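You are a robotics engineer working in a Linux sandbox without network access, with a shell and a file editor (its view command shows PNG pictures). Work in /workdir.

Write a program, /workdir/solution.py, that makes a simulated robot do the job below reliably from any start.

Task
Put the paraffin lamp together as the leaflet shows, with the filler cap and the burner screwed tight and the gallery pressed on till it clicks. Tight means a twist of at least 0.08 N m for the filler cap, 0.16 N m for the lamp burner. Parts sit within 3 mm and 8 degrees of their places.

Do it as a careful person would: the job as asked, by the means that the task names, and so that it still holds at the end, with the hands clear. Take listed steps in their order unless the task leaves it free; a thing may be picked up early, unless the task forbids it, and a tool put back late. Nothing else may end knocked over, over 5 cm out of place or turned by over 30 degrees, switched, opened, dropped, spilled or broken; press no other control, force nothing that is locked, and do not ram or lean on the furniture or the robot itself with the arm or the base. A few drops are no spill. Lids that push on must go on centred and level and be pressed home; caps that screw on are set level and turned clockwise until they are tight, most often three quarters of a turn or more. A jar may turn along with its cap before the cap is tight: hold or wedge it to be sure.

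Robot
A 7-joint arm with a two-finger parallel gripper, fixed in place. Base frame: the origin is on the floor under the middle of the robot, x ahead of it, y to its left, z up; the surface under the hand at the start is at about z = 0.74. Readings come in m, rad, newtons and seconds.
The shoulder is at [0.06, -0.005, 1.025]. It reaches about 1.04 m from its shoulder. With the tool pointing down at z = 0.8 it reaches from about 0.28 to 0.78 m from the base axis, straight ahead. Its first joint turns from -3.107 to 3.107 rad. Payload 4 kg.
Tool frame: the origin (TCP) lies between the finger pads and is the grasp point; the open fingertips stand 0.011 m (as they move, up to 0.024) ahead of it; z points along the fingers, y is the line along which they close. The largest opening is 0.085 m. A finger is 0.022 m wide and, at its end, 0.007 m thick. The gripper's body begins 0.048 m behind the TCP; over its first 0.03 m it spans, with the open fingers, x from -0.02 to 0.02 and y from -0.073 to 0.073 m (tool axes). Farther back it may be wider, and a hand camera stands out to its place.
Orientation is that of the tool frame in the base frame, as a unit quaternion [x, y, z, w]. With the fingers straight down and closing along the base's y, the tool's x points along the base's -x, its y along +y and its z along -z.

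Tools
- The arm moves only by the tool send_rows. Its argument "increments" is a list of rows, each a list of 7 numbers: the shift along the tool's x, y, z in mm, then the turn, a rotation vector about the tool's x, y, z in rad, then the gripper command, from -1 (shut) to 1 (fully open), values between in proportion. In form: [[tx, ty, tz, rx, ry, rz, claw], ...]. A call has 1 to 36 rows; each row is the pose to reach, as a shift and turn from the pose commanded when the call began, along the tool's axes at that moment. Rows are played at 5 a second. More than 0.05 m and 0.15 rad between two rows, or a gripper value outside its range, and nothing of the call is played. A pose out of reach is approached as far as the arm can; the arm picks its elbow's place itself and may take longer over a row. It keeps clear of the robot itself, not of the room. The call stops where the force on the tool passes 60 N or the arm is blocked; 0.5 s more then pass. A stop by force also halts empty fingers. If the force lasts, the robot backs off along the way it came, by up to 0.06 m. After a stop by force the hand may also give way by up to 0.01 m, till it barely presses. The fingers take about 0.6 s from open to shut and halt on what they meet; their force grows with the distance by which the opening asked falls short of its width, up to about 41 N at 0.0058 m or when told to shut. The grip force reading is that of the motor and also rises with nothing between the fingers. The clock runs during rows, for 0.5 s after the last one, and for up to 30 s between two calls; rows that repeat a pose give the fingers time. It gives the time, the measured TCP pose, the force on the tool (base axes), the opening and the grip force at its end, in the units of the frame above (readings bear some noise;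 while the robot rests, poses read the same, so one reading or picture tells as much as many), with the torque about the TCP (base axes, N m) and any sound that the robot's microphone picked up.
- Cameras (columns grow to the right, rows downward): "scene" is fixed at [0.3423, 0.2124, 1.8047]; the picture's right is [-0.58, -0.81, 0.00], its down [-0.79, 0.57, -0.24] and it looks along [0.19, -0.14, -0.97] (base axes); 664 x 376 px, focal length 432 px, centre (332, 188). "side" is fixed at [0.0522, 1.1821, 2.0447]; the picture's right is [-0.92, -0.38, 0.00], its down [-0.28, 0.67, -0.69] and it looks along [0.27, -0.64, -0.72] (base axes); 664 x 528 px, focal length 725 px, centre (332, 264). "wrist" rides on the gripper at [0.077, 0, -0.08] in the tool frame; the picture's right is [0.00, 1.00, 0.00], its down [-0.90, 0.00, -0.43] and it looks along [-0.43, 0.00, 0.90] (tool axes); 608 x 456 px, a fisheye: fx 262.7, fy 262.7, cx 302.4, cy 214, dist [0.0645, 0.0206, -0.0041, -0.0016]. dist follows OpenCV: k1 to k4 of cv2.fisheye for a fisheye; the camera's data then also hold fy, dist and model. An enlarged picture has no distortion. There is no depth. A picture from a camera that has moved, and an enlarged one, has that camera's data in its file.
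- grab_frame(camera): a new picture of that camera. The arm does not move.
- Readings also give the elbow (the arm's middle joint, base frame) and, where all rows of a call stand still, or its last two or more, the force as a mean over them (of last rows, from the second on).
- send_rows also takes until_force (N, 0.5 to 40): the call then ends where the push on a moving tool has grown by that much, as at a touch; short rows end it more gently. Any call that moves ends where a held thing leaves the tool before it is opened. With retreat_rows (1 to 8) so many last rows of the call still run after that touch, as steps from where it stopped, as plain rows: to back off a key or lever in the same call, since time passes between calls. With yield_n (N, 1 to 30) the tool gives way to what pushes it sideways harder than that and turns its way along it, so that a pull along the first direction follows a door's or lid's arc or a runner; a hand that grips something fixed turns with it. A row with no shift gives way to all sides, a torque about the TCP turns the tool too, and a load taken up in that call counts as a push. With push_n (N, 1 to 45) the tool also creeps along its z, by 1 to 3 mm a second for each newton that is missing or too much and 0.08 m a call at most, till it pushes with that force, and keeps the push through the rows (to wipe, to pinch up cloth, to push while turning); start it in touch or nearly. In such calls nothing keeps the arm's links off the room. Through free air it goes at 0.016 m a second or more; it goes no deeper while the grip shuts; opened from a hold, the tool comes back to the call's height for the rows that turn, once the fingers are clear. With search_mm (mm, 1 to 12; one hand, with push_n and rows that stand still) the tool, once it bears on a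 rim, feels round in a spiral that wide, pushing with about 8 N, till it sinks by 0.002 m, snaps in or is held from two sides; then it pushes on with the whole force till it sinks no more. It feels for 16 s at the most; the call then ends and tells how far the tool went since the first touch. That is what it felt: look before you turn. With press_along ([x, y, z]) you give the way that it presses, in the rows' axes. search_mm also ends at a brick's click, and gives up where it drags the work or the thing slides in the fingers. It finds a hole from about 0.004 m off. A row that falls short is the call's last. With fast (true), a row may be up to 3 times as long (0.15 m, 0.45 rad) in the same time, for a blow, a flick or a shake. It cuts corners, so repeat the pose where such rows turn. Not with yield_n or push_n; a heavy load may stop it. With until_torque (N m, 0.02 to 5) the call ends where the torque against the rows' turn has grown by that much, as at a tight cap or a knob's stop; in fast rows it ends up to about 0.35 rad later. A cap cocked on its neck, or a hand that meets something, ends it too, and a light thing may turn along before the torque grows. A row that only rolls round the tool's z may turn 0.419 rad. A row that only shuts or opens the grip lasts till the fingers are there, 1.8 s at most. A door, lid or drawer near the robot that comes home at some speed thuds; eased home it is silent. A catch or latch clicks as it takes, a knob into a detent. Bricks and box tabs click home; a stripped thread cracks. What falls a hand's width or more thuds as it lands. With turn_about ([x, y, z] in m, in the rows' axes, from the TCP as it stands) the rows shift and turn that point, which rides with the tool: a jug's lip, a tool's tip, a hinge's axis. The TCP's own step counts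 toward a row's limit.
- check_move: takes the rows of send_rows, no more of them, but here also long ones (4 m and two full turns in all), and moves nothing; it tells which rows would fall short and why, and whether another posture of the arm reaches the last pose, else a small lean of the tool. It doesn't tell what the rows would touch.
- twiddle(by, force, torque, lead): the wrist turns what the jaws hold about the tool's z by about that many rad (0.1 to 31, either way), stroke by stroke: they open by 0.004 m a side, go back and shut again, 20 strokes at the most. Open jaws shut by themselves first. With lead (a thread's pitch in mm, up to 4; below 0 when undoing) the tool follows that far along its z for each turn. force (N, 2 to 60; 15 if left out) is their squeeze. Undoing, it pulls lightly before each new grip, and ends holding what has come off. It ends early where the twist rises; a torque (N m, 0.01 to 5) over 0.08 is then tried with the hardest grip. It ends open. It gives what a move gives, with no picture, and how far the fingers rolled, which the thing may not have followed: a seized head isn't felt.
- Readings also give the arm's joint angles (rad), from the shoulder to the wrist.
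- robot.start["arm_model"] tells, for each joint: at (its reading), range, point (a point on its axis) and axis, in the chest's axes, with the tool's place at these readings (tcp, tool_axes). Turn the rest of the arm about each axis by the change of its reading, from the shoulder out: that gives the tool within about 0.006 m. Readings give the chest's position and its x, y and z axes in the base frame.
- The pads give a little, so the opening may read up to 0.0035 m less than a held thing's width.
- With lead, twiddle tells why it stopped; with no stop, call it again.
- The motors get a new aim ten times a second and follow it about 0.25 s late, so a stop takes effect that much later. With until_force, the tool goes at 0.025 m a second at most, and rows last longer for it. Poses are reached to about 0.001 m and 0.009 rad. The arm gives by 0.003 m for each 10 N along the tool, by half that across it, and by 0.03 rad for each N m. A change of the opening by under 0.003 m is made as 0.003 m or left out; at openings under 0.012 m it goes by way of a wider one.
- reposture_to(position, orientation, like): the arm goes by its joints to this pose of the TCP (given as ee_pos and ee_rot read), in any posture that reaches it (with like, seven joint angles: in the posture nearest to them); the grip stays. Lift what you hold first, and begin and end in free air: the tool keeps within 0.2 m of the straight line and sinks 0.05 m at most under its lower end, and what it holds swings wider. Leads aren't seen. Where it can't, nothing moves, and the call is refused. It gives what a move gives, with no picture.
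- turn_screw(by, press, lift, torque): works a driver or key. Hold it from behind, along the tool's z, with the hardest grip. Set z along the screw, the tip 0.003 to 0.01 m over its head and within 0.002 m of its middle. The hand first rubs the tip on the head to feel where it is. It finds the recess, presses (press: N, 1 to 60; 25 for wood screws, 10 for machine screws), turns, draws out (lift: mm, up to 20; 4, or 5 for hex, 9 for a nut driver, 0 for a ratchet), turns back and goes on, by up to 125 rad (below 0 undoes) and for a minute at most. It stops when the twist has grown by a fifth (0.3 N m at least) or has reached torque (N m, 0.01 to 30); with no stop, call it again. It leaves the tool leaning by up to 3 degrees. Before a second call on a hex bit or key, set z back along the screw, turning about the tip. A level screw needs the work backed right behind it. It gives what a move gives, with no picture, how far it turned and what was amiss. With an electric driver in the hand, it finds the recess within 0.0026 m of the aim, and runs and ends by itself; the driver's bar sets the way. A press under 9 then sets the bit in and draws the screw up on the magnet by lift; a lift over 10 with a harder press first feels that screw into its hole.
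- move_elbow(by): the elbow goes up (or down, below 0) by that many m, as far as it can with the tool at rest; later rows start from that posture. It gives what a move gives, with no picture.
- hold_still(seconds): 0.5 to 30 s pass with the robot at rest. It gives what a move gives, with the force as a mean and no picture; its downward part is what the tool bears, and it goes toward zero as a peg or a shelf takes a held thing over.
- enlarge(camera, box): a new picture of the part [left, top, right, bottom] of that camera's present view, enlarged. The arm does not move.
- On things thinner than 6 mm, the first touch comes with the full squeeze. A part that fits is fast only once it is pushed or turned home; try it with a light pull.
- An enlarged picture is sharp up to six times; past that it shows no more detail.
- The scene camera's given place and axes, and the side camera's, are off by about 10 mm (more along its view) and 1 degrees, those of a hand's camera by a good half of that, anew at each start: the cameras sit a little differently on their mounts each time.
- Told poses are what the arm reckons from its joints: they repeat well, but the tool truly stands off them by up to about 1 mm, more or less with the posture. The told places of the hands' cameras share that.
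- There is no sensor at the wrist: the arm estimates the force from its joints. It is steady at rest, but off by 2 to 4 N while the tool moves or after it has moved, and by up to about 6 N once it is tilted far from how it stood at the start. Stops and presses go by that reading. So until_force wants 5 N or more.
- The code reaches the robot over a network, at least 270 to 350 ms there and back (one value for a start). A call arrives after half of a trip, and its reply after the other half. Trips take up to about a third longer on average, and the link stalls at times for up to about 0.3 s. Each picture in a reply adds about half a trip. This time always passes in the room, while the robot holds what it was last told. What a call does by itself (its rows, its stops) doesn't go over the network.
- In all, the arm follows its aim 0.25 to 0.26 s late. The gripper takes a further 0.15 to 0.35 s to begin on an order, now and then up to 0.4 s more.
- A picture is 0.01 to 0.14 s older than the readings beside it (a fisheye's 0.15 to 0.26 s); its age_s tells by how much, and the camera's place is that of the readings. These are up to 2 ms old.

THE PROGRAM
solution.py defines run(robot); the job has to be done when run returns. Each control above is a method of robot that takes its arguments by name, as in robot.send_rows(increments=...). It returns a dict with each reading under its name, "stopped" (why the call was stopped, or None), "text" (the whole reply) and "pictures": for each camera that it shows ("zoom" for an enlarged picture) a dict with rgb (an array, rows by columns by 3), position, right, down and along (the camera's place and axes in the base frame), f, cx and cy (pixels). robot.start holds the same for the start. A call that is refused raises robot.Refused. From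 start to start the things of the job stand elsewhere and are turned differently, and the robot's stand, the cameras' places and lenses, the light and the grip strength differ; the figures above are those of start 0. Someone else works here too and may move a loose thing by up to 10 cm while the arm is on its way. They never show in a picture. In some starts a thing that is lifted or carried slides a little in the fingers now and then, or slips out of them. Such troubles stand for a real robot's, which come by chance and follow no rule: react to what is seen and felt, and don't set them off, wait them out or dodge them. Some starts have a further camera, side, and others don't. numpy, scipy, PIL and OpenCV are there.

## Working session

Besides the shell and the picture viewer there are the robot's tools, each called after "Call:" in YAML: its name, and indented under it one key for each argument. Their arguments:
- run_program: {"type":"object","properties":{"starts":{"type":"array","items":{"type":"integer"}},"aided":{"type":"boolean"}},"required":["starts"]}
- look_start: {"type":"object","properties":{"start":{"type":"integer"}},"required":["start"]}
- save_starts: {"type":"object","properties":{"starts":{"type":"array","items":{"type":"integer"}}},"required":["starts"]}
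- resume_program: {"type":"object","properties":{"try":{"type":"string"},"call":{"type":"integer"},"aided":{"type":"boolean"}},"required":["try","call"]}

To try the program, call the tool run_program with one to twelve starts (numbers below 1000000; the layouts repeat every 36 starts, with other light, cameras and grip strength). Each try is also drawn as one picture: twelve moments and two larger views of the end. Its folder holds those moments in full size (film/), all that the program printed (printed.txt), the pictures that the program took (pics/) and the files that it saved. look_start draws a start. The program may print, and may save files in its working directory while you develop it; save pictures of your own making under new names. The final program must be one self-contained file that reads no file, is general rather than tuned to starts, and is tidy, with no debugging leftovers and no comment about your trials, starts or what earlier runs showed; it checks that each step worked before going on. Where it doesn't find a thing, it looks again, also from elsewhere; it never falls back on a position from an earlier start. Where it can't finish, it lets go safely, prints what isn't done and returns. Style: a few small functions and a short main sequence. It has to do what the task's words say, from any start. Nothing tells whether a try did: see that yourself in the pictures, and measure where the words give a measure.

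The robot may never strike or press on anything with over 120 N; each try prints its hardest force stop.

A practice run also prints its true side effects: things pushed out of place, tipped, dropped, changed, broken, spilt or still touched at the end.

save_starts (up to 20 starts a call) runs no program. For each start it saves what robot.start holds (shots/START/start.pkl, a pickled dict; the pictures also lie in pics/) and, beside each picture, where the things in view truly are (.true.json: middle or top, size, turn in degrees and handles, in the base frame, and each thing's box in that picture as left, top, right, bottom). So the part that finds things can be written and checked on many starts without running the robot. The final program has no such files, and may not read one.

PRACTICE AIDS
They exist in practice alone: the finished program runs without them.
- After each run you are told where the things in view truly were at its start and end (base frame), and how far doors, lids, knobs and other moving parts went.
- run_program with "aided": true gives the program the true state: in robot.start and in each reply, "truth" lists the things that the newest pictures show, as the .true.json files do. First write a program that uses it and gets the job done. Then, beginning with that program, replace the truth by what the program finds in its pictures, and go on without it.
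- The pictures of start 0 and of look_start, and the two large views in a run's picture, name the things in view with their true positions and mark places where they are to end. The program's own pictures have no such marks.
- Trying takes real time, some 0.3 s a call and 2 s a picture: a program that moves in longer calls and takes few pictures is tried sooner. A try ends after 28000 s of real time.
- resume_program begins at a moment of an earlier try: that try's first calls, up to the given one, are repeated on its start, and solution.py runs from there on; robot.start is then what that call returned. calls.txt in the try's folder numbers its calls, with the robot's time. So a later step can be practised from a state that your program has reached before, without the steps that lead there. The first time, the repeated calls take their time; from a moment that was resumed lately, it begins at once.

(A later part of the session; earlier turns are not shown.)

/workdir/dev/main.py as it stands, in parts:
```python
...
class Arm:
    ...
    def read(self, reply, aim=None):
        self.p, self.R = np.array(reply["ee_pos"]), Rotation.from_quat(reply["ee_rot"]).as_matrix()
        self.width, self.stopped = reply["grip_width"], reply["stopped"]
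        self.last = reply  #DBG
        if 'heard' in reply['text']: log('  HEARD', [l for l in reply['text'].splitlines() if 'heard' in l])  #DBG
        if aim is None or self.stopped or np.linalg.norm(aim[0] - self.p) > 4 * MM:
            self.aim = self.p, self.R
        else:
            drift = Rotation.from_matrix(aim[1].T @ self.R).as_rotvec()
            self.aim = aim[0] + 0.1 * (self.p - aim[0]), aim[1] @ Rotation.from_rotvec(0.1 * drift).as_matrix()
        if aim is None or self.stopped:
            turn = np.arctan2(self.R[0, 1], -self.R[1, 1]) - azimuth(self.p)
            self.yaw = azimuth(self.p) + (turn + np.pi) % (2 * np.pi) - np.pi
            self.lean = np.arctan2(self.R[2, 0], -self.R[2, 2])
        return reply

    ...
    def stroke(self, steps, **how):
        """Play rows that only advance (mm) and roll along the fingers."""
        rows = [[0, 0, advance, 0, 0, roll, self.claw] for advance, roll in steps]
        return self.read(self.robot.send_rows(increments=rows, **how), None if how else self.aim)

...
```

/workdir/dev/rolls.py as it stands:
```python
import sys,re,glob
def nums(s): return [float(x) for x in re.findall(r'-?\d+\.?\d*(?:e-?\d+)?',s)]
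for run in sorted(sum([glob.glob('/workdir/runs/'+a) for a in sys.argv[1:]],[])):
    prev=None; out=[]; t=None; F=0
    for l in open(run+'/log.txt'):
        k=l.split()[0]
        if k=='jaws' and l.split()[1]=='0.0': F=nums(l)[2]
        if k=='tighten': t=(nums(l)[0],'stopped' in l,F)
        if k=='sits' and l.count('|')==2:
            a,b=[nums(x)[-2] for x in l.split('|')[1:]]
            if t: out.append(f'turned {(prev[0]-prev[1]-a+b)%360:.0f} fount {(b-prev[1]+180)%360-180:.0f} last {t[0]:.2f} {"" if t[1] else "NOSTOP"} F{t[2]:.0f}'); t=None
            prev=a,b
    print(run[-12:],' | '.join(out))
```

View /workdir/v/z1002.png

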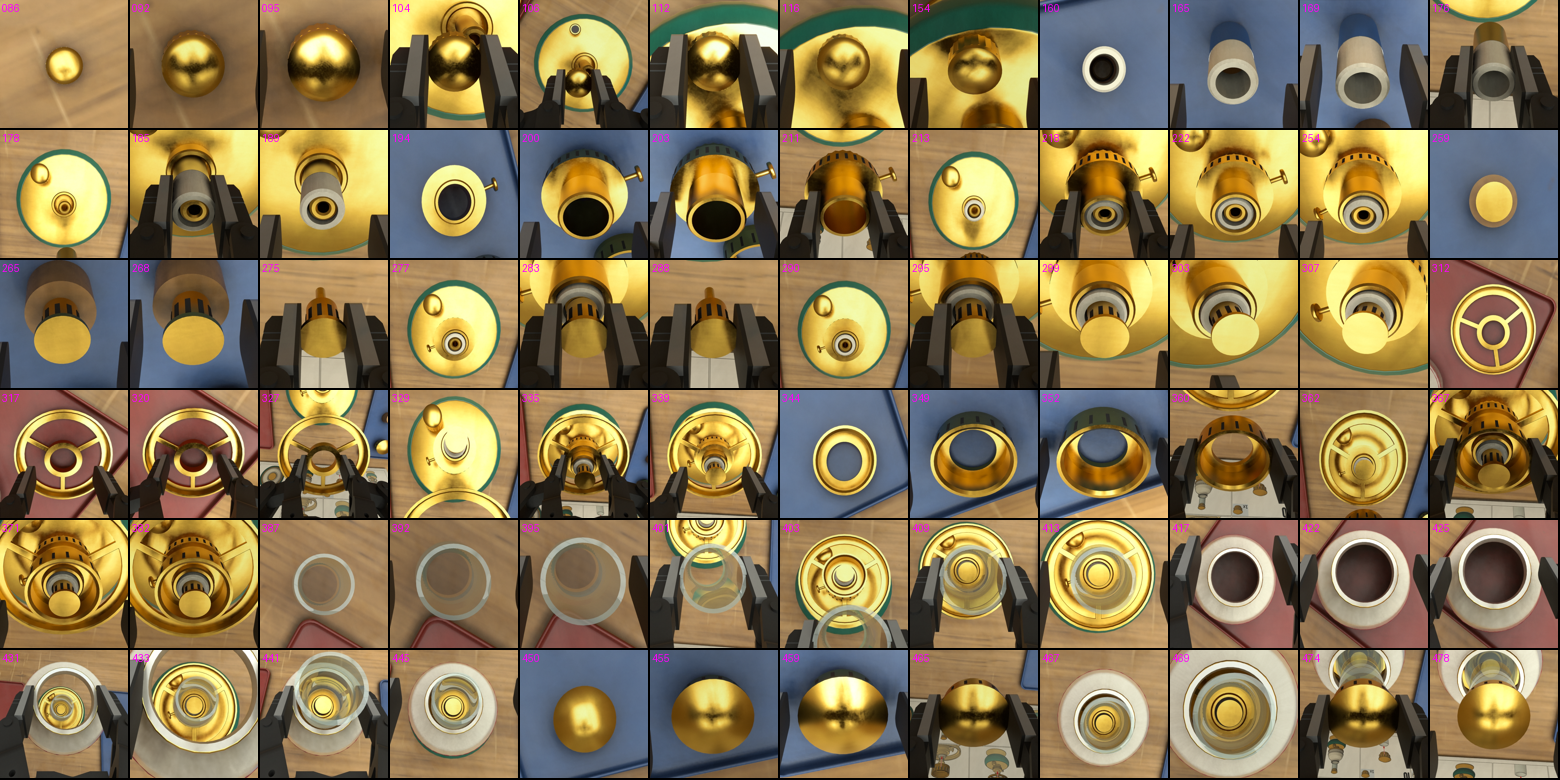

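```bash
cd /workdir && python3 dev/rolls.py '03[1-8]*' 2>&1 | cut -c1-140; sed -n '/def screw/,/def press/p' dev/main.py; grep -n twiddle runs/041_start1005/calls.txt | tail -3; sed -n 205,222p runs/041_start1005/calls.txt
```

```text
Traceback (most recent call last):
  File "/workdir/dev/rolls.py", line 5, in <module>
    for l in open(run+'/log.txt'):
             ~~~~^^^^^^^^^^^^^^^^
FileNotFoundError: [Errno 2] No such file or directory: '/workdir/runs/031_start205/log.txt'
    def screw(self, part):
        """Turn the part down its thread and tighten it; false if the thread never took."""
        arm, body = self.arm, self.loose[part]
        yaw, swing = azimuth(body.foot), 1.0
        if part is CAP:
            yaw, swing = yaw + (azimuth(body.foot, self.lamp) - yaw + np.pi / 2) % np.pi - np.pi / 2, 0.7
        p = grasp_point(Body(part, level(body.foot, self.home(part, part.loose).foot[2])), yaw, 0)
        self.travel(p + UP * 0.02, yaw + swing, 0)
        sunk, stops = 0, 0
        while stops < 3 and sunk < part.loose + 1.5 * PITCH * MM:
            arm.move(p - UP * min(sunk, part.loose), yaw + swing, 0)
            sunk += max(0.1, arm.twiddle(2 * swing)) / (2 * np.pi) * PITCH * MM
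            log('  TWIDDLE', sunk / PITCH / MM * 2 * np.pi, 'yaw', arm.yaw - yaw, 'err', (arm.p - p) * 1e3, arm.stopped)  #DBG
            if arm.stopped:
                stops += 3 if sunk > part.loose else 1
        if stops:
            arm.move(p - UP * min(sunk, part.loose), yaw + swing / 2, 0)
            arm.jaws(0)
            # Pressing down keeps the fount from turning along.
            arm.stroke([(0, 0.03 * max(0, row - 4)) for row in range(28)], push_n=12, until_torque=4 * part.torque)
            log('  tighten', yaw + swing / 2 - arm.yaw, 'err', (arm.p - p) * 1e3, arm.last['moment'], arm.last['ft_force'], (arm.stopped or '')[:60])  #DBG
        arm.jaws(opening(part))
        arm.rise(arm.p[2] + part.depth + 0.02)
        return stops > 0

    def press(self, part):
201:201 491.6 s twiddle
203:203 504.3 s twiddle
205:205 523.4 s twiddle
205 523.4 s twiddle
206 526.0 s send_rows
207 527.5 s send_rows
208 536.3 s send_rows
209 538.2 s send_rows
210 539.3 s send_rows
211 540.4 s send_rows
212 541.8 s hold_still
213 542.2 s enlarge
214 543.9 s send_rows
215 546.6 s send_rows
216 548.6 s send_rows
217 549.9 s hold_still
218 550.5 s enlarge
219 552.2 s send_rows
220 553.6 s send_rows
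221 558.4 s send_rows
222 559.8 s hold_still
```

```bash
cd /workdir && for r in runs/03[1-8]*; do if [ -f $r/log.txt ]; then python3 dev/rolls.py $(basename $r) 2>&1 | tail -1 | cut -c1-140; fi; done; ls -d runs/03[1-7]* | tr '\n' ' '; ls dev
```

```text
038_start144 turned 359 fount 0 last 0.50  F30 | turned 180 fount -1 last 0.49  F31
038_start200 turned 358 fount -1 last 0.15  F26 | turned 181 fount 1 last 0.65  F26
038_start202 turned 1 fount -1 last 0.08  F44 | turned 179 fount -1 last 0.27  F44
038_start205 turned 359 fount -4 last 0.09  F40 | turned 180 fount -1 last 0.41  F40
038_start219 turned 0 fount -1 last 0.46  F28 | turned 179 fount -1 last 0.68 NOSTOP F29
038_start223 turned 0 fount 0 last 0.02  F32 | turned 180 fount 0 last 0.36  F32
038_start226 turned 358 fount -2 last 0.18  F40 | turned 180 fount -1 last 0.06  F39
038_start231 turned 0 fount 0 last 0.05  F31 | turned 173 fount 1 last 0.09  F31
runs/031_start205 runs/032_start205 runs/033_start205 runs/034_start144 runs/035_start144 runs/036_start202 runs/037_start202 base0.py
cal0.py
cal1.py
cal2.py
cal3.py
cov.py
det1.py
e1.py
e2.py
e3.py
e4.py
ends.py
exp_press.py
exp_tw.py
extra.py
faults.py
final7.py
fing.py
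kin.py
l3.py
lib.py
m2.npy
main.py
main1.py
main2.py
main3.py
main4.py
main5.py
main6.py
main7.py
neck.py
obs.pkl
off.py
offs.py
prof.py
prof2.py
rolls.py
rz.py
s1.py
s2.py
s3.py
scores.py
shp.py
slides.py
solution_prev.py
spk.py
strip_pics.py
sumlog.py
t1.py
t2.py
t3.py
t4.py
t5.py
t6.py
tray.py
tray2.py
trims.pkl
vis0.py
vis1.py
x1.py
x2.py
```

```bash
cd /workdir && sed -i 's/for row in range(28)\], push_n=12/for row in range(21)], push_n=12/' dev/main.py && grep -n 'push_n=12' dev/main.py && cp dev/main.py solution.py
```

```text
734:            arm.stroke([(0, 0.03 * max(0, row - 4)) for row in range(21)], push_n=12, until_torque=4 * part.torque)
```

Call:
run_program:
  starts: [1005,235,200,233,232,1003,1009,231]
  aided: true

```text
start 1005: the program ran to its end; ended at 991 s after 469 calls; force stops 0; side effects: none; picture: runs/042_start1005/film.png
truly, at the start (base frame, m): green lamp fount middle [0.633, -0.033, 0.804], turned -176.0 degrees; wick sleeve middle [0.726, -0.268, 0.771], turned 84.0 degrees; flame spreader middle [0.647, -0.255, 0.765], turned 84.0 degrees; shade ring middle [0.7, 0.169, 0.749], turned 91.0 degrees; glass chimney middle [0.859, 0.332, 0.805], turned 176.0 degrees; white lamp shade middle [0.583, 0.261, 0.787], turned 91.0 degrees; smoke cap middle [0.567, -0.251, 0.759], turned 84.0 degrees; filler cap middle [0.714, -0.343, 0.751], turned -126.0 degrees; lamp burner middle [0.635, -0.374, 0.769], turned 84.0 degrees; chimney gallery middle [0.555, -0.366, 0.754], turned 174.0 degrees; lamp leaflet middle [0.386, -0.037, 0.873], turned 88.0 degrees; red lamp tray middle [0.642, 0.216, 0.745], turned 91.0 degrees
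truly, at the end (base frame, m): green lamp fount middle [0.631, -0.035, 0.804], turned 173.0 degrees; wick sleeve middle [0.631, -0.034, 0.843], turned 103.0 degrees; flame spreader middle [0.632, -0.035, 0.869], turned 98.0 degrees; shade ring middle [0.631, -0.035, 0.85], turned 56.0 degrees; glass chimney middle [0.632, -0.035, 0.927], turned 150.0 degrees; white lamp shade middle [0.632, -0.035, 0.891], turned 60.0 degrees; smoke cap middle [0.632, -0.035, 0.998], turned 107.0 degrees; filler cap middle [0.601, 0.003, 0.824], turned -143.0 degrees; lamp burner middle [0.63, -0.03, 0.842], turned -74.0 degrees; chimney gallery middle [0.631, -0.035, 0.867], turned -153.0 degrees; lamp leaflet middle [0.386, -0.037, 0.873], turned 88.0 degrees; red lamp tray middle [0.642, 0.216, 0.745], turned 91.0 degrees
truly, parts that move: barrel pump handle turns from 0 (shut) to 40 (open) degrees: -0 at the start, -0 to -0 on the way, -0 at the end
The lamp is assembled.

start 235: the program ran to its end; ended at 880 s after 411 calls; force stops 0; side effects: none; picture: runs/042_start235/film.png
truly, at the start (base frame, m): green lamp fount middle [0.63, -0.119, 0.804], turned 164.0 degrees; wick sleeve middle [0.524, 0.088, 0.771], turned -90.0 degrees; flame spreader middle [0.604, 0.082, 0.765], turned -90.0 degrees; shade ring middle [0.555, -0.325, 0.749], turned -86.0 degrees; glass chimney middle [0.425, -0.499, 0.805], turned -142.0 degrees; white lamp shade middle [0.677, -0.411, 0.787], turned -86.0 degrees; smoke cap middle [0.684, 0.087, 0.759], turned -90.0 degrees; filler cap middle [0.529, 0.157, 0.751], turned 94.0 degrees; lamp burner middle [0.605, 0.202, 0.769], turned -90.0 degrees; chimney gallery middle [0.685, 0.201, 0.754], turned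 0.0 degrees; blue lamp tray middle [0.605, 0.142, 0.752], turned -90.0 degrees; red lamp tray middle [0.616, -0.369, 0.745], turned -86.0 degrees; lamp leaflet middle [0.878, -0.05, 0.873], turned -89.0 degrees
truly, at the end (base frame, m): green lamp fount middle [0.63, -0.119, 0.804], turned 166.0 degrees; wick sleeve middle [0.631, -0.119, 0.843], turned -112.0 degrees; flame spreader middle [0.63, -0.119, 0.869], turned -111.0 degrees; shade ring middle [0.631, -0.119, 0.851], turned -72.0 degrees; glass chimney middle [0.63, -0.118, 0.927], turned -100.0 degrees; white lamp shade middle [0.63, -0.119, 0.891], turned -64.0 degrees; smoke cap middle [0.63, -0.119, 0.998], turned -110.0 degrees; filler cap middle [0.605, -0.078, 0.824], turned 35.0 degrees; lamp burner middle [0.628, -0.124, 0.842], turned 65.0 degrees; chimney gallery middle [0.63, -0.119, 0.867], turned -30.0 degrees; lamp leaflet middle [0.878, -0.05, 0.873], turned -89.0 degrees; blue lamp tray middle [0.604, 0.142, 0.752], turned -90.0 degrees
The lamp is assembled.

start 200: the program ran to its end; ended at 875 s after 410 calls; force stops 0; side effects: none; picture: runs/042_start200/film.png
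truly, at the start (base frame, m): green lamp fount middle [0.61, -0.06, 0.804], turned -90.0 degrees; wick sleeve middle [0.58, 0.136, 0.771], turned -90.0 degrees; flame spreader middle [0.66, 0.131, 0.765], turned -90.0 degrees; shade ring middle [0.592, -0.257, 0.749], turned -90.0 degrees; glass chimney middle [0.472, -0.448, 0.805], turned 91.0 degrees; white lamp shade middle [0.708, -0.351, 0.787], turned -90.0 degrees; smoke cap middle [0.74, 0.135, 0.759], turned -90.0 degrees; filler cap middle [0.5, 0.259, 0.747], turned -161.0 degrees; lamp burner middle [0.661, 0.251, 0.769], turned -90.0 degrees; chimney gallery middle [0.741, 0.25, 0.754], turned 0.0 degrees; blue lamp tray middle [0.661, 0.191, 0.752], turned -90.0 degrees
truly, at the end (base frame, m): green lamp fount middle [0.61, -0.061, 0.804], turned -91.0 degrees; wick sleeve middle [0.611, -0.061, 0.843], turned -121.0 degrees; flame spreader middle [0.611, -0.061, 0.869], turned -109.0 degrees; shade ring middle [0.61, -0.061, 0.85], turned -66.0 degrees; glass chimney middle [0.61, -0.061, 0.927], turned 133.0 degrees; white lamp shade middle [0.611, -0.061, 0.891], turned -66.0 degrees; smoke cap middle [0.611, -0.061, 0.998], turned -108.0 degrees; filler cap middle [0.576, -0.094, 0.824], turned 165.0 degrees; lamp burner middle [0.608, -0.066, 0.842], turned 63.0 degrees; chimney gallery middle [0.61, -0.061, 0.867], turned -26.0 degrees
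The lamp is assembled.

start 233: the program ran to its end; ended at 858 s after 423 calls; force stops 0; side effects: none; picture: runs/042_start233/film.png
truly, at the start (base frame, m): green lamp fount middle [0.61, -0.16, 0.804], turned -90.0 degrees; wick sleeve middle [0.57, 0.03, 0.771], turned -90.0 degrees; flame spreader middle [0.65, 0.025, 0.765], turned -90.0 degrees; shade ring middle [0.592, -0.357, 0.749], turned -90.0 degrees; glass chimney middle [0.457, -0.537, 0.805], turned 94.0 degrees; white lamp shade middle [0.708, -0.451, 0.787], turned -90.0 degrees; smoke cap middle [0.73, 0.03, 0.759], turned -90.0 degrees; filler cap middle [0.534, 0.24, 0.747], turned 49.0 degrees; lamp burner middle [0.65, 0.145, 0.769], turned -90.0 degrees; chimney gallery middle [0.73, 0.145, 0.754], turned 0.0 degrees; red lamp tray middle [0.65, -0.405, 0.745], turned -90.0 degrees
truly, at the end (base frame, m): green lamp fount middle [0.611, -0.161, 0.804], turned -92.0 degrees; wick sleeve middle [0.611, -0.161, 0.843], turned -110.0 degrees; flame spreader middle [0.611, -0.161, 0.869], turned -109.0 degrees; shade ring middle [0.611, -0.161, 0.85], turned -76.0 degrees; glass chimney middle [0.611, -0.162, 0.927], turned 131.0 degrees; white lamp shade middle [0.611, -0.161, 0.891], turned -72.0 degrees; smoke cap middle [0.611, -0.161, 0.998], turned -109.0 degrees; filler cap middle [0.576, -0.194, 0.824], turned 23.0 degrees; lamp burner middle [0.608, -0.165, 0.842], turned 61.0 degrees; chimney gallery middle [0.611, -0.161, 0.867], turned -30.0 degrees; blue lamp tray middle [0.65, 0.085, 0.752], turned -90.0 degrees
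The lamp is assembled.

start 232: the program ran to its end; ended at 950 s after 468 calls; force stops 0; side effects: none; picture: runs/042_start232/film.png
truly, at the start (base frame, m): green lamp fount middle [0.697, -0.064, 0.804], turned 154.0 degrees; wick sleeve middle [0.57, 0.13, 0.771], turned -90.0 degrees; flame spreader middle [0.65, 0.125, 0.765], turned -90.0 degrees; shade ring middle [0.592, -0.259, 0.749], turned -90.0 degrees; glass chimney middle [0.462, -0.44, 0.805], turned 143.0 degrees; white lamp shade middle [0.708, -0.354, 0.787], turned -90.0 degrees; smoke cap middle [0.73, 0.13, 0.759], turned -90.0 degrees; filler cap middle [0.458, 0.316, 0.747], turned -140.0 degrees; lamp burner middle [0.65, 0.245, 0.769], turned -90.0 degrees; chimney gallery middle [0.73, 0.245, 0.754], turned 0.0 degrees; red lamp tray middle [0.65, -0.307, 0.745], turned -90.0 degrees
truly, at the end (base frame, m): green lamp fount middle [0.698, -0.064, 0.804], turned 147.0 degrees; wick sleeve middle [0.699, -0.065, 0.843], turned -124.0 degrees; flame spreader middle [0.699, -0.064, 0.869], turned -107.0 degrees; shade ring middle [0.699, -0.064, 0.85], turned -66.0 degrees; glass chimney middle [0.698, -0.065, 0.927], turned -175.0 degrees; white lamp shade middle [0.699, -0.064, 0.891], turned -68.0 degrees; smoke cap middle [0.697, -0.064, 0.998], turned -107.0 degrees; filler cap middle [0.688, -0.017, 0.824], turned 150.0 degrees; lamp burner middle [0.695, -0.069, 0.842], turned 57.0 degrees; chimney gallery middle [0.698, -0.064, 0.867], turned -19.0 degrees; lamp leaflet middle [0.919, -0.049, 0.873], turned -90.0 degrees; blue lamp tray middle [0.65, 0.185, 0.752], turned -90.0 degrees; red lamp tray middle [0.65, -0.307, 0.745], turned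 -90.0 degrees
The lamp is assembled.

start 1003: the program ran to its end; ended at 838 s after 410 calls; force stops 0; side effects: none; picture: runs/042_start1003/film.png
truly, at the start (base frame, m): green lamp fount middle [0.61, -0.16, 0.804], turned -90.0 degrees; wick sleeve middle [0.587, 0.044, 0.771], turned -90.0 degrees; flame spreader middle [0.667, 0.039, 0.765], turned -90.0 degrees; shade ring middle [0.604, -0.37, 0.749], turned -102.0 degrees; glass chimney middle [0.47, -0.554, 0.805], turned -75.0 degrees; white lamp shade middle [0.697, -0.486, 0.787], turned -102.0 degrees; smoke cap middle [0.747, 0.044, 0.759], turned -90.0 degrees; filler cap middle [0.572, 0.109, 0.751], turned 44.0 degrees; lamp burner middle [0.667, 0.16, 0.769], turned -90.0 degrees; chimney gallery middle [0.747, 0.159, 0.754], turned 0.0 degrees
truly, at the end (base frame, m): green lamp fount middle [0.61, -0.161, 0.804], turned -91.0 degrees; wick sleeve middle [0.611, -0.16, 0.843], turned -112.0 degrees; flame spreader middle [0.611, -0.16, 0.869], turned -110.0 degrees; shade ring middle [0.611, -0.16, 0.85], turned -76.0 degrees; glass chimney middle [0.611, -0.16, 0.927], turned -38.0 degrees; white lamp shade middle [0.611, -0.161, 0.891], turned -81.0 degrees; smoke cap middle [0.611, -0.16, 0.998], turned -110.0 degrees; filler cap middle [0.576, -0.194, 0.824], turned 78.0 degrees; lamp burner middle [0.608, -0.165, 0.842], turned 61.0 degrees; chimney gallery middle [0.61, -0.161, 0.867], turned -30.0 degrees
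The lamp is assembled.

start 1009: the program ran to its end; ended at 883 s after 421 calls; force stops 0; side effects: none; picture: runs/042_start1009/film.png
truly, at the start (base frame, m): green lamp fount middle [0.619, -0.121, 0.804], turned -99.0 degrees; wick sleeve middle [0.52, 0.08, 0.771], turned -90.0 degrees; flame spreader middle [0.6, 0.075, 0.765], turned -90.0 degrees; shade ring middle [0.553, -0.305, 0.749], turned -93.0 degrees; glass chimney middle [0.526, -0.439, 0.809], turned -46.0 degrees; white lamp shade middle [0.664, -0.405, 0.787], turned -93.0 degrees; smoke cap middle [0.68, 0.08, 0.759], turned -90.0 degrees; filler cap middle [0.537, 0.23, 0.751], turned -122.0 degrees; lamp burner middle [0.6, 0.195, 0.769], turned -90.0 degrees; chimney gallery middle [0.68, 0.195, 0.754], turned 0.0 degrees; blue lamp tray middle [0.6, 0.135, 0.752], turned -90.0 degrees
truly, at the end (base frame, m): green lamp fount middle [0.621, -0.123, 0.804], turned -104.0 degrees; wick sleeve middle [0.622, -0.122, 0.843], turned -114.0 degrees; flame spreader middle [0.621, -0.123, 0.869], turned -111.0 degrees; shade ring middle [0.622, -0.123, 0.85], turned -72.0 degrees; glass chimney middle [0.622, -0.123, 0.927], turned -15.0 degrees; white lamp shade middle [0.622, -0.122, 0.891], turned -69.0 degrees; smoke cap middle [0.621, -0.123, 0.998], turned -110.0 degrees; filler cap middle [0.58, -0.148, 0.824], turned -157.0 degrees; lamp burner middle [0.619, -0.128, 0.842], turned 61.0 degrees; chimney gallery middle [0.621, -0.123, 0.867], turned -27.0 degrees; lamp leaflet middle [0.864, -0.108, 0.873], turned -87.0 degrees; blue lamp tray middle [0.6, 0.134, 0.752], turned -90.0 degrees; red lamp tray middle [0.609, -0.356, 0.745], turned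 -93.0 degrees
The lamp is assembled.

start 231: the program ran to its end; ended at 962 s after 463 calls; force stops 0; side effects: none; picture: runs/042_start231/film.png
truly, at the start (base frame, m): green lamp fount middle [0.616, -0.037, 0.804], turned -44.0 degrees; wick sleeve middle [0.73, -0.23, 0.771], turned 90.0 degrees; flame spreader middle [0.65, -0.225, 0.765], turned 90.0 degrees; shade ring middle [0.708, 0.157, 0.749], turned 90.0 degrees; glass chimney middle [0.834, 0.351, 0.805], turned 50.0 degrees; white lamp shade middle [0.592, 0.251, 0.787], turned 90.0 degrees; smoke cap middle [0.57, -0.23, 0.759], turned 90.0 degrees; filler cap middle [0.854, -0.381, 0.747], turned -72.0 degrees; lamp burner middle [0.65, -0.346, 0.769], turned 90.0 degrees; chimney gallery middle [0.57, -0.345, 0.754], turned 180.0 degrees; lamp leaflet middle [0.383, -0.041, 0.873], turned 91.0 degrees; blue lamp tray middle [0.65, -0.285, 0.752], turned 90.0 degrees
truly, at the end (base frame, m): green lamp fount middle [0.62, -0.037, 0.804], turned -49.0 degrees; wick sleeve middle [0.62, -0.038, 0.843], turned 108.0 degrees; flame spreader middle [0.619, -0.037, 0.869], turned 107.0 degrees; shade ring middle [0.62, -0.038, 0.85], turned 56.0 degrees; glass chimney middle [0.621, -0.037, 0.927], turned 22.0 degrees; white lamp shade middle [0.62, -0.038, 0.891], turned 61.0 degrees; smoke cap middle [0.62, -0.037, 0.998], turned 111.0 degrees; filler cap middle [0.616, -0.085, 0.824], turned -7.0 degrees; lamp burner middle [0.617, -0.033, 0.842], turned -66.0 degrees; chimney gallery middle [0.62, -0.037, 0.867], turned -150.0 degrees; lamp leaflet middle [0.383, -0.041, 0.873], turned 91.0 degrees; red lamp tray middle [0.65, 0.205, 0.745], turned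 90.0 degrees
truly, parts that move: barrel pump handle turns from 0 (shut) to 40 (open) degrees: -0 at the start, -0 to -0 on the way, -0 at the end
The lamp is assembled.
```

```bash
cd /workdir; python3 dev/rolls.py '042*'; for d in runs/042*; do echo $d $(grep -hE 'LOST|NOGRASP|BLOCKED|UNSEATED|PUTBACK|RELOC|thud|crack' $d/log.txt | tr '\n' ';' | cut -c1-200); grep tighten $d/log.txt | cut -c1-110; done
```

```text
42_start1003 turned 0 fount -1 last 0.31  F30 | turned 178 fount 0 last 0.47 NOSTOP F29
42_start1005 turned 1 fount -4 last 0.12  F44 | turned 180 fount -7 last 0.47 NOSTOP F44
42_start1009 turned 359 fount -4 last 0.19  F42 | turned 180 fount -1 last 0.48 NOSTOP F42
042_start200 turned 359 fount -1 last 0.35  F26 | turned 179 fount 0 last 0.48 NOSTOP F26
042_start231 turned 359 fount -4 last 0.11  F30 | turned 181 fount -1 last 0.31  F30
042_start232 turned 0 fount -1 last 0.11  F40 | turned 180 fount -6 last 0.47 NOSTOP F40
042_start233 turned 0 fount -2 last 0.35  F28 | turned 179 fount 0 last 0.47 NOSTOP F28
042_start235 turned 1 fount 0 last 0.47 NOSTOP F24 | turned 175 fount 2 last 0.47 NOSTOP F24
runs/042_start1003
  tighten 0.31 err [-0.24 -0.19 -8.67] [-0.36, 0.19, 0.02] [-0.2, 2.3, 0.5] stopped in row 17: the torque grew
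  tighten 0.47 err [  1.41  -0.33 -11.24] [0.08, 0.29, 0.25] [-1.1, 1.4, 12.4] 
runs/042_start1005 LOST 32.8;
  tighten 0.12 err [ 0.41  0.46 -4.83] [-0.01, 0.13, 0.03] [0.6, 2.1, 0.3] stopped in row 10: the torque grew 
  tighten 0.47 err [ 1.83  0.67 -7.2 ] [0.24, -0.12, 0.56] [-0.8, -1.2, 10.6] 
runs/042_start1009 BLOCKED;
  tighten 0.19 err [-0.32  0.32 -5.47] [0.02, -0.3, 0.12] [-2.7, 0.4, 0.5] stopped in row 13: the torque grew 
  tighten 0.48 err [ 1.89  0.02 -8.54] [-0.15, -0.45, 0.23] [-3.5, -1.0, 10.8] 
runs/042_start200
  tighten 0.35 err [ 0.2   0.28 -8.11] [0.25, 0.25, -0.01] [0.6, -0.7, 0.4] stopped in row 18: the torque grew
  tighten 0.48 err [  1.23  -0.07 -10.18] [0.3, 0.19, 0.15] [0.3, -0.9, 9.7] 
runs/042_start231 NOGRASP [ 2.57 2.61 25.74] 38.5;
  tighten 0.11 err [-0.33 -0.97 -5.21] [0.17, -0.02, 0.12] [-1.3, -2.0, 1.8] stopped in row 10: the torque gre
  tighten 0.31 err [ 1.24  0.54 -6.38] [-0.1, -0.2, 0.02] [-1.2, -0.3, 0.8] stopped in row 17: the torque grew
runs/042_start232 LOST 22.9;
  tighten 0.11 err [ 0.37  0.17 -4.54] [-0.15, 0.15, 0.11] [0.6, 0.3, -0.1] stopped in row 10: the torque grew
  tighten 0.47 err [ 2.01 -0.39 -7.91] [-0.08, -0.06, 0.4] [-0.4, -0.4, 10.2] 
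runs/042_start233 BLOCKED;
  tighten 0.35 err [-0.28  0.16 -8.06] [0.25, -0.28, 0.24] [-0.5, -1.8, 0.4] stopped in row 19: the torque gre
  tighten 0.47 err [  1.07  -0.05 -11.13] [0.16, -0.01, 0.36] [-2.1, -0.5, 11.8] 
runs/042_start235
  tighten 0.47 err [ 0.99 -2.53 -8.43] [-0.22, 0.13, 0.26] [-3.1, -1.0, 11.3] 
  tighten 0.47 err [  1.63  -0.2  -11.5 ] [0.01, 0.14, 0.36] [-0.4, -2.5, 12.1] 
```

```bash
cd /workdir && python3 - <<'E'
p='dev/main.py'; s=open(p).read()
a='''            # Pressing down keeps the fount from turning along.
            arm.stroke([(0, 0.03 * max(0, row - 4)) for row in range(21)], push_n=12, until_torque=4 * part.torque)
'''
b='''            # Pressing down keeps the fount from turning along. A weak grip creeps, so it has to roll farther.
            rolls = np.arange(-0.12, 18.5 / np.clip(arm.squeeze, 23, 40), 0.03).clip(0).tolist()
            arm.stroke([(0, roll) for roll in rolls], push_n=12, until_torque=4 * part.torque)
'''
assert a in s; s=s.replace(a,b)
a='''        self.width, self.stopped = reply["grip_width"], reply["stopped"]
'''
b='''        self.width, self.squeeze, self.stopped = reply["grip_width"], reply["finger_force"], reply["stopped"]
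'''
assert a in s; s=s.replace(a,b)
open(p,'w').write(s)
import numpy as np
for F in (20,24,30,40,44): r=np.arange(-0.12,18.5/np.clip(F,23,40),0.03).clip(0); print(F,len(r),r[-1])
E
cp dev/main.py solution.py && python3 -m py_compile solution.py; grep -B14 -A3 BLOCKED runs/042_start233/log.txt runs/042_start1009/log.txt -h | cut -c1-260 | grep -v jaws
```

```text
20 31 0.7799999999999999
24 30 0.75
30 25 0.6
40 20 0.44999999999999996
44 20 0.44999999999999996
  hover [570.06  30.24 743.67] 0.93
   move [570.06  30.24 799.11] [0.06 0.  ] err [ 0.04 -0.64 -0.41] rot [-0.06  2.   -0.67] F [0.2, -0.8, 1.2] q [ 0.01  0.76 -0.07  1.6   0.07  0.79 -0.05] w 38.3  {'until_force': 10}
  last [569.64  30.16 743.67] 0.93 y -0.48 | true [0.57, 0.03, 0.771] foot 0.744 yaw -90.0 tilt 0
   move [570.05  30.09 834.03] [0.06 0.  ] err [0.65 0.31 0.47] rot [ 2.    0.06 -0.67] F [-0.9, -0.7, -1.6] q [ 0.01  0.7  -0.08  1.57  0.07  0.87 -0.05] w 22.4  
   move [570.12  30.12 951.7 ] [0.06 0.  ] err [-0.02  0.08  0.1 ] rot [ 0.    0.   -0.67] F [-0.4, -1.1, -2.1] q [ 0.    0.56 -0.09  1.41  0.05  1.18 -0.04] w 22.4  
   move [ 560.68 -145.95  951.7 ] [-0.28  0.  ] err [-0.18 -0.05  0.1 ] rot [ 1.98 -0.28  1.76] F [0.9, -0.8, -1.0] q [-0.27  0.58  0.02  1.37 -0.02  1.19  0.02] w 22.4  
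   move [ 560.68 -145.95  935.7 ] [-0.28  0.  ] err [-0.78  0.15 -0.4 ] rot [0.   0.   1.76] F [-0.6, -1.3, -0.5] q [-0.27  0.59  0.02  1.41 -0.02  1.15  0.02] w 22.4  {'until_force': 10}
  hold top [-0.27 -0.23  0.1 ] d [ 0.05  0.25 -0.03] tilt [ 0.15 -0.37  0.  ] 0.95 w 22.4 | true [0.56, -0.146, 0.909] foot 0.881 yaw -110.0 tilt 0
  lamp [ 0.71 -1.14  0.  ] 0.88 | true [0.611, -0.161, 0.804] foot 0.74 yaw -92.0 tilt 0
   move [ 610.86 -160.83  935.67] [-0.28  0.  ] err [0.44 0.23 0.13] rot [ 0.14 -1.52  1.76] F [-0.3, -0.9, -3.2] q [-0.27  0.71  0.03  1.18 -0.02  1.25  0.02] w 22.4  
   move [ 610.86 -160.83  873.67] [-0.28  0.  ] err [ 0.44  0.23 47.53] rot [-3.54  1.02  1.75] F [0.4, -1.8, 1.4] q [-0.27  0.72  0.03  1.2  -0.02  1.21  0.02] w 22.4 stopped in row 8: the force on the tool changed by as much as was asked; the commanded pose 
  LOWER [ 0.38  0.04 50.53] True
  hold top [-0.24 -0.16 -0.  ] d [ 0.03  0.07 -0.1 ] tilt [ 0.01  0.01 -0.  ] 0.87 w 22.4 | true [0.611, -0.161, 0.895] foot 0.867 yaw -110.0 tilt 0
  BLOCKED
   move [ 611.3  -160.6   951.57] [-0.28  0.  ] err [-1.   -0.3   0.33] rot [ 0.14 -1.52  0.01] F [0.0, -0.8, -2.0] q [-0.27  0.7   0.03  1.15 -0.02  1.29  0.02] w 22.4  
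   move [ 561.51 -146.35  951.57] [-0.28  0.  ] err [-0.11 -0.25  0.63] rot [-0.1  -3.36  3.32] F [0.2, -1.2, -0.8] q [-0.27  0.57  0.03  1.38 -0.02  1.19  0.02] w 22.4  
   move [ 561.51 -146.35  935.57] [-0.28  0.  ] err [-0.11  0.25  0.13] rot [ 0.2  -1.38 -6.58] F [-0.8, -1.0, 0.9] q [-0.27  0.59  0.03  1.4  -0.02  1.15  0.01] w 22.4  {'until_force': 10}
--
   move [600.05  74.14 795.52] [0.14 0.  ] err [ 0.15 -0.04 -0.32] rot [-0.14  1.99  3.17] F [-1.7, 0.8, 2.3] q [ 0.11  0.82 -0.04  1.46  0.04  0.86 -0.02] w 34.4  {'until_force': 10}
  last [599.85  74.19 747.84] 0.74 y -0.05 | true [0.6, 0.075, 0.765] foot 0.747 yaw -90.0 tilt 0
   move [600.11  74.15 830.6 ] [0.14 0.  ] err [0.39 0.05 1.  ] rot [ 0.14 -1.99  1.18] F [-1.6, -0.3, 0.2] q [ 0.11  0.77 -0.04  1.44  0.04  0.93 -0.02] w 19.2  
   move [600.15  74.16 945.25] [0.14 0.  ] err [-0.35 -0.36  0.75] rot [1.99 0.14 1.18] F [-0.6, -0.3, 0.1] q [ 0.11  0.64 -0.04  1.28  0.03  1.22 -0.01] w 19.2  
   move [ 572.52 -112.94  945.25] [-0.22  0.  ] err [-0.12 -0.46  0.25] rot [2.2  1.77 0.34] F [-2.3, 0.7, 0.0] q [-0.19  0.59  0.06  1.37 -0.04  1.18  0.03] w 19.2  
   move [ 572.52 -112.94  931.25] [-0.22  0.  ] err [-0.42  0.04 -0.35] rot [-1.77  2.21  2.33] F [-1.7, 0.9, 1.6] q [-0.18  0.6   0.06  1.4  -0.04  1.14  0.03] w 19.2  {'until_force': 10}
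  hold top [ 0.22  0.35 11.08] d [ 0.67  0.41 -1.08] tilt [-0.18 -0.71  0.  ] 0.75 w 19.2 | true [0.572, -0.113, 0.901] foot 0.882 yaw -111.0 tilt 1
  lamp [0.26 0.18 0.  ] 0.83 | true [0.621, -0.123, 0.804] foot 0.74 yaw -104.0 tilt 0
   move [ 621.07 -122.53  930.16] [-0.22 -0.  ] err [-0.47 -0.17 -0.46] rot [-2.46 -0.91  0.35] F [-2.1, 0.5, 0.7] q [-0.18  0.72  0.06  1.19 -0.04  1.24  0.03] w 19.2  
   move [ 621.07 -122.53  900.66] [-0.22 -0.  ] err [ 0.03 -0.37  0.94] rot [-2.67 -2.9   0.35] F [-1.5, -0.1, 3.2] q [-0.18  0.74  0.06  1.23 -0.04  1.17  0.03] w 19.2  {'until_force': 7}
   move [ 621.07 -122.53  894.66] [-0.22 -0.  ] err [ 0.13 -0.47  6.94] rot [-0.47 -1.13  0.34] F [-0.5, 0.7, 1.3] q [-0.19  0.74  0.06  1.23 -0.04  1.17  0.03] w 19.2 stopped in row 8: the force on the tool changed by as much as was asked; the commanded pose 
  LOWER [ 0.18 -0.49  3.94] True
  hold top [ 0.26  0.26 11.06] d [ 0.03 -0.1  -0.02] tilt [-0.03  0.04 -0.  ] 0.73 w 19.2 | true [0.621, -0.123, 0.871] foot 0.853 yaw -111.0 tilt 1
  BLOCKED
   move [ 621.21 -123.    944.14] [-0.22 -0.  ] err [-0.41  0.2  -0.44] rot [-2.2   0.26  0.  ] F [-3.0, 0.0, -1.0] q [-0.18  0.71  0.06  1.16 -0.04  1.28  0.03] w 19.2  
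   move [ 572.28 -111.93  944.14] [-0.22 -0.  ] err [-0.38  0.33 -0.24] rot [ 5.38 -2.32 -0.07] F [-1.7, -0.1, 0.5] q [-0.19  0.59  0.06  1.37 -0.04  1.18  0.03] w 19.2  
   move [ 572.28 -111.93  930.14] [-0.22 -0.  ] err [ 0.02  0.33 -0.14] rot [ 5.59 -0.33 -0.07] F [-2.2, -0.4, 1.2] q [-0.19  0.61  0.06  1.4  -0.04  1.15  0.04] w 19.2  {'until_force': 10}
```

Call:
run_program:
  starts: [235,200,1003,1005,234,236]
  aided: true

```text
start 235: the program ran to its end; ended at 901 s after 413 calls; force stops 0; side effects: none; picture: runs/043_start235/film.png
truly, at the start (base frame, m): green lamp fount middle [0.63, -0.119, 0.804], turned 164.0 degrees; wick sleeve middle [0.524, 0.088, 0.771], turned -90.0 degrees; flame spreader middle [0.604, 0.082, 0.765], turned -90.0 degrees; shade ring middle [0.555, -0.325, 0.749], turned -86.0 degrees; glass chimney middle [0.425, -0.499, 0.805], turned -142.0 degrees; white lamp shade middle [0.677, -0.411, 0.787], turned -86.0 degrees; smoke cap middle [0.684, 0.087, 0.759], turned -90.0 degrees; filler cap middle [0.529, 0.157, 0.751], turned 94.0 degrees; lamp burner middle [0.605, 0.202, 0.769], turned -90.0 degrees; chimney gallery middle [0.685, 0.201, 0.754], turned 0.0 degrees; blue lamp tray middle [0.605, 0.142, 0.752], turned -90.0 degrees; red lamp tray middle [0.616, -0.369, 0.745], turned -86.0 degrees; lamp leaflet middle [0.878, -0.05, 0.873], turned -89.0 degrees
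truly, at the end (base frame, m): green lamp fount middle [0.63, -0.118, 0.804], turned 165.0 degrees; wick sleeve middle [0.63, -0.118, 0.843], turned -111.0 degrees; flame spreader middle [0.63, -0.119, 0.869], turned -111.0 degrees; shade ring middle [0.63, -0.118, 0.85], turned -72.0 degrees; glass chimney middle [0.629, -0.118, 0.927], turned -100.0 degrees; white lamp shade middle [0.63, -0.119, 0.891], turned -64.0 degrees; smoke cap middle [0.629, -0.118, 0.998], turned -110.0 degrees; filler cap middle [0.605, -0.077, 0.824], turned 34.0 degrees; lamp burner middle [0.627, -0.123, 0.842], turned 61.0 degrees; chimney gallery middle [0.63, -0.118, 0.867], turned -30.0 degrees; lamp leaflet middle [0.878, -0.05, 0.873], turned -89.0 degrees; blue lamp tray middle [0.604, 0.142, 0.752], turned -90.0 degrees
The lamp is assembled.

start 200: the program ran to its end; ended at 887 s after 411 calls; force stops 0; side effects: none; picture: runs/043_start200/film.png
truly, at the start (base frame, m): green lamp fount middle [0.61, -0.06, 0.804], turned -90.0 degrees; wick sleeve middle [0.58, 0.136, 0.771], turned -90.0 degrees; flame spreader middle [0.66, 0.131, 0.765], turned -90.0 degrees; shade ring middle [0.592, -0.257, 0.749], turned -90.0 degrees; glass chimney middle [0.472, -0.448, 0.805], turned 91.0 degrees; white lamp shade middle [0.708, -0.351, 0.787], turned -90.0 degrees; smoke cap middle [0.74, 0.135, 0.759], turned -90.0 degrees; filler cap middle [0.5, 0.259, 0.747], turned -161.0 degrees; lamp burner middle [0.661, 0.251, 0.769], turned -90.0 degrees; chimney gallery middle [0.741, 0.25, 0.754], turned 0.0 degrees; blue lamp tray middle [0.661, 0.191, 0.752], turned -90.0 degrees
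truly, at the end (base frame, m): green lamp fount middle [0.61, -0.061, 0.804], turned -89.0 degrees; wick sleeve middle [0.611, -0.061, 0.843], turned -117.0 degrees; flame spreader middle [0.611, -0.061, 0.869], turned -109.0 degrees; shade ring middle [0.61, -0.061, 0.85], turned -66.0 degrees; glass chimney middle [0.611, -0.061, 0.927], turned 132.0 degrees; white lamp shade middle [0.61, -0.061, 0.891], turned -68.0 degrees; smoke cap middle [0.609, -0.061, 0.998], turned -108.0 degrees; filler cap middle [0.577, -0.096, 0.824], turned 165.0 degrees; lamp burner middle [0.608, -0.066, 0.842], turned 63.0 degrees; chimney gallery middle [0.61, -0.061, 0.867], turned -26.0 degrees
The lamp is assembled.

start 1003: the program ran to its end; ended at 872 s after 423 calls; force stops 0; side effects: none; picture: runs/043_start1003/film.png
truly, at the start (base frame, m): green lamp fount middle [0.61, -0.16, 0.804], turned -90.0 degrees; wick sleeve middle [0.587, 0.044, 0.771], turned -90.0 degrees; flame spreader middle [0.667, 0.039, 0.765], turned -90.0 degrees; shade ring middle [0.604, -0.37, 0.749], turned -102.0 degrees; glass chimney middle [0.47, -0.554, 0.805], turned -75.0 degrees; white lamp shade middle [0.697, -0.486, 0.787], turned -102.0 degrees; smoke cap middle [0.747, 0.044, 0.759], turned -90.0 degrees; filler cap middle [0.572, 0.109, 0.751], turned 44.0 degrees; lamp burner middle [0.667, 0.16, 0.769], turned -90.0 degrees; chimney gallery middle [0.747, 0.159, 0.754], turned 0.0 degrees
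truly, at the end (base frame, m): green lamp fount middle [0.611, -0.161, 0.804], turned -92.0 degrees; wick sleeve middle [0.611, -0.161, 0.843], turned -113.0 degrees; flame spreader middle [0.611, -0.16, 0.869], turned -110.0 degrees; shade ring middle [0.611, -0.16, 0.85], turned -76.0 degrees; glass chimney middle [0.611, -0.161, 0.927], turned -37.0 degrees; white lamp shade middle [0.612, -0.161, 0.891], turned -81.0 degrees; smoke cap middle [0.611, -0.16, 0.998], turned -110.0 degrees; filler cap middle [0.576, -0.194, 0.824], turned 77.0 degrees; lamp burner middle [0.609, -0.165, 0.842], turned 58.0 degrees; chimney gallery middle [0.611, -0.161, 0.867], turned -30.0 degrees
The lamp is assembled.

start 1005: the program ran to its end; ended at 889 s after 422 calls; force stops 0; side effects: none; picture: runs/043_start1005/film.png
truly, at the start (base frame, m): green lamp fount middle [0.633, -0.033, 0.804], turned -176.0 degrees; wick sleeve middle [0.726, -0.268, 0.771], turned 84.0 degrees; flame spreader middle [0.647, -0.255, 0.765], turned 84.0 degrees; shade ring middle [0.7, 0.169, 0.749], turned 91.0 degrees; glass chimney middle [0.859, 0.332, 0.805], turned 176.0 degrees; white lamp shade middle [0.583, 0.261, 0.787], turned 91.0 degrees; smoke cap middle [0.567, -0.251, 0.759], turned 84.0 degrees; filler cap middle [0.714, -0.343, 0.751], turned -126.0 degrees; lamp burner middle [0.635, -0.374, 0.769], turned 84.0 degrees; chimney gallery middle [0.555, -0.366, 0.754], turned 174.0 degrees; lamp leaflet middle [0.386, -0.037, 0.873], turned 88.0 degrees; red lamp tray middle [0.642, 0.216, 0.745], turned 91.0 degrees
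truly, at the end (base frame, m): green lamp fount middle [0.634, -0.033, 0.804], turned 178.0 degrees; wick sleeve middle [0.635, -0.033, 0.843], turned 105.0 degrees; flame spreader middle [0.635, -0.033, 0.869], turned 104.0 degrees; shade ring middle [0.634, -0.033, 0.85], turned 56.0 degrees; glass chimney middle [0.634, -0.034, 0.927], turned 150.0 degrees; white lamp shade middle [0.635, -0.034, 0.891], turned 60.0 degrees; smoke cap middle [0.635, -0.034, 0.998], turned 98.0 degrees; filler cap middle [0.601, 0.002, 0.824], turned -130.0 degrees; lamp burner middle [0.632, -0.028, 0.842], turned -71.0 degrees; chimney gallery middle [0.634, -0.033, 0.867], turned -153.0 degrees; lamp leaflet middle [0.386, -0.037, 0.873], turned 88.0 degrees; red lamp tray middle [0.642, 0.216, 0.745], turned 91.0 degrees
truly, parts that move: barrel pump handle turns from 0 (shut) to 40 (open) degrees: -0 at the start, -0 to -0 on the way, -0 at the end
The lamp is assembled.

start 234: the program ran to its end; ended at 1085 s after 535 calls; force stops 0; side effects: none; picture: runs/043_start234/film.png
truly, at the start (base frame, m): green lamp fount middle [0.668, -0.071, 0.804], turned -165.0 degrees; wick sleeve middle [0.57, 0.13, 0.771], turned -90.0 degrees; flame spreader middle [0.65, 0.125, 0.765], turned -90.0 degrees; shade ring middle [0.592, -0.257, 0.749], turned -90.0 degrees; glass chimney middle [0.542, -0.465, 0.805], turned -59.0 degrees; white lamp shade middle [0.708, -0.351, 0.787], turned -90.0 degrees; smoke cap middle [0.73, 0.13, 0.759], turned -90.0 degrees; filler cap middle [0.593, 0.201, 0.751], turned -68.0 degrees; lamp burner middle [0.65, 0.245, 0.769], turned -90.0 degrees; chimney gallery middle [0.73, 0.245, 0.754], turned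 0.0 degrees; blue lamp tray middle [0.65, 0.185, 0.752], turned -90.0 degrees
truly, at the end (base frame, m): green lamp fount middle [0.667, -0.075, 0.804], turned -173.0 degrees; wick sleeve middle [0.667, -0.075, 0.843], turned -120.0 degrees; flame spreader middle [0.667, -0.075, 0.869], turned -109.0 degrees; shade ring middle [0.667, -0.075, 0.85], turned -67.0 degrees; glass chimney middle [0.667, -0.076, 0.927], turned -22.0 degrees; white lamp shade middle [0.668, -0.075, 0.891], turned -61.0 degrees; smoke cap middle [0.668, -0.075, 0.998], turned -108.0 degrees; filler cap middle [0.629, -0.046, 0.824], turned -101.0 degrees; lamp burner middle [0.664, -0.08, 0.842], turned 63.0 degrees; chimney gallery middle [0.667, -0.075, 0.867], turned -23.0 degrees; lamp leaflet middle [0.915, -0.027, 0.873], turned -88.0 degrees; red lamp tray middle [0.65, -0.305, 0.745], turned -90.0 degrees; blue lamp tray middle [0.65, 0.185, 0.752], turned -90.0 degrees
The lamp is assembled.

start 236: the program ran to its end; ended at 1007 s after 465 calls; force stops 0; side effects: none; picture: runs/043_start236/film.png
truly, at the start (base frame, m): green lamp fount middle [0.61, -0.06, 0.804], turned -90.0 degrees; wick sleeve middle [0.58, 0.136, 0.771], turned -90.0 degrees; flame spreader middle [0.66, 0.131, 0.765], turned -90.0 degrees; shade ring middle [0.592, -0.257, 0.749], turned -90.0 degrees; glass chimney middle [0.472, -0.448, 0.805], turned 91.0 degrees; white lamp shade middle [0.708, -0.351, 0.787], turned -90.0 degrees; smoke cap middle [0.74, 0.135, 0.759], turned -90.0 degrees; filler cap middle [0.5, 0.259, 0.747], turned -161.0 degrees; lamp burner middle [0.661, 0.251, 0.769], turned -90.0 degrees; chimney gallery middle [0.741, 0.25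, 0.754], turned 0.0 degrees; blue lamp tray middle [0.661, 0.191, 0.752], turned -90.0 degrees
truly, at the end (base frame, m): green lamp fount middle [0.612, -0.061, 0.804], turned -94.0 degrees; wick sleeve middle [0.612, -0.061, 0.843], turned -122.0 degrees; flame spreader middle [0.612, -0.062, 0.869], turned -109.0 degrees; shade ring middle [0.612, -0.061, 0.85], turned -66.0 degrees; glass chimney middle [0.612, -0.061, 0.927], turned 133.0 degrees; white lamp shade middle [0.613, -0.061, 0.891], turned -68.0 degrees; smoke cap middle [0.613, -0.061, 0.998], turned -108.0 degrees; filler cap middle [0.576, -0.093, 0.824], turned 157.0 degrees; lamp burner middle [0.609, -0.066, 0.842], turned 60.0 degrees; chimney gallery middle [0.612, -0.061, 0.867], turned -27.0 degrees
The lamp is assembled.
```

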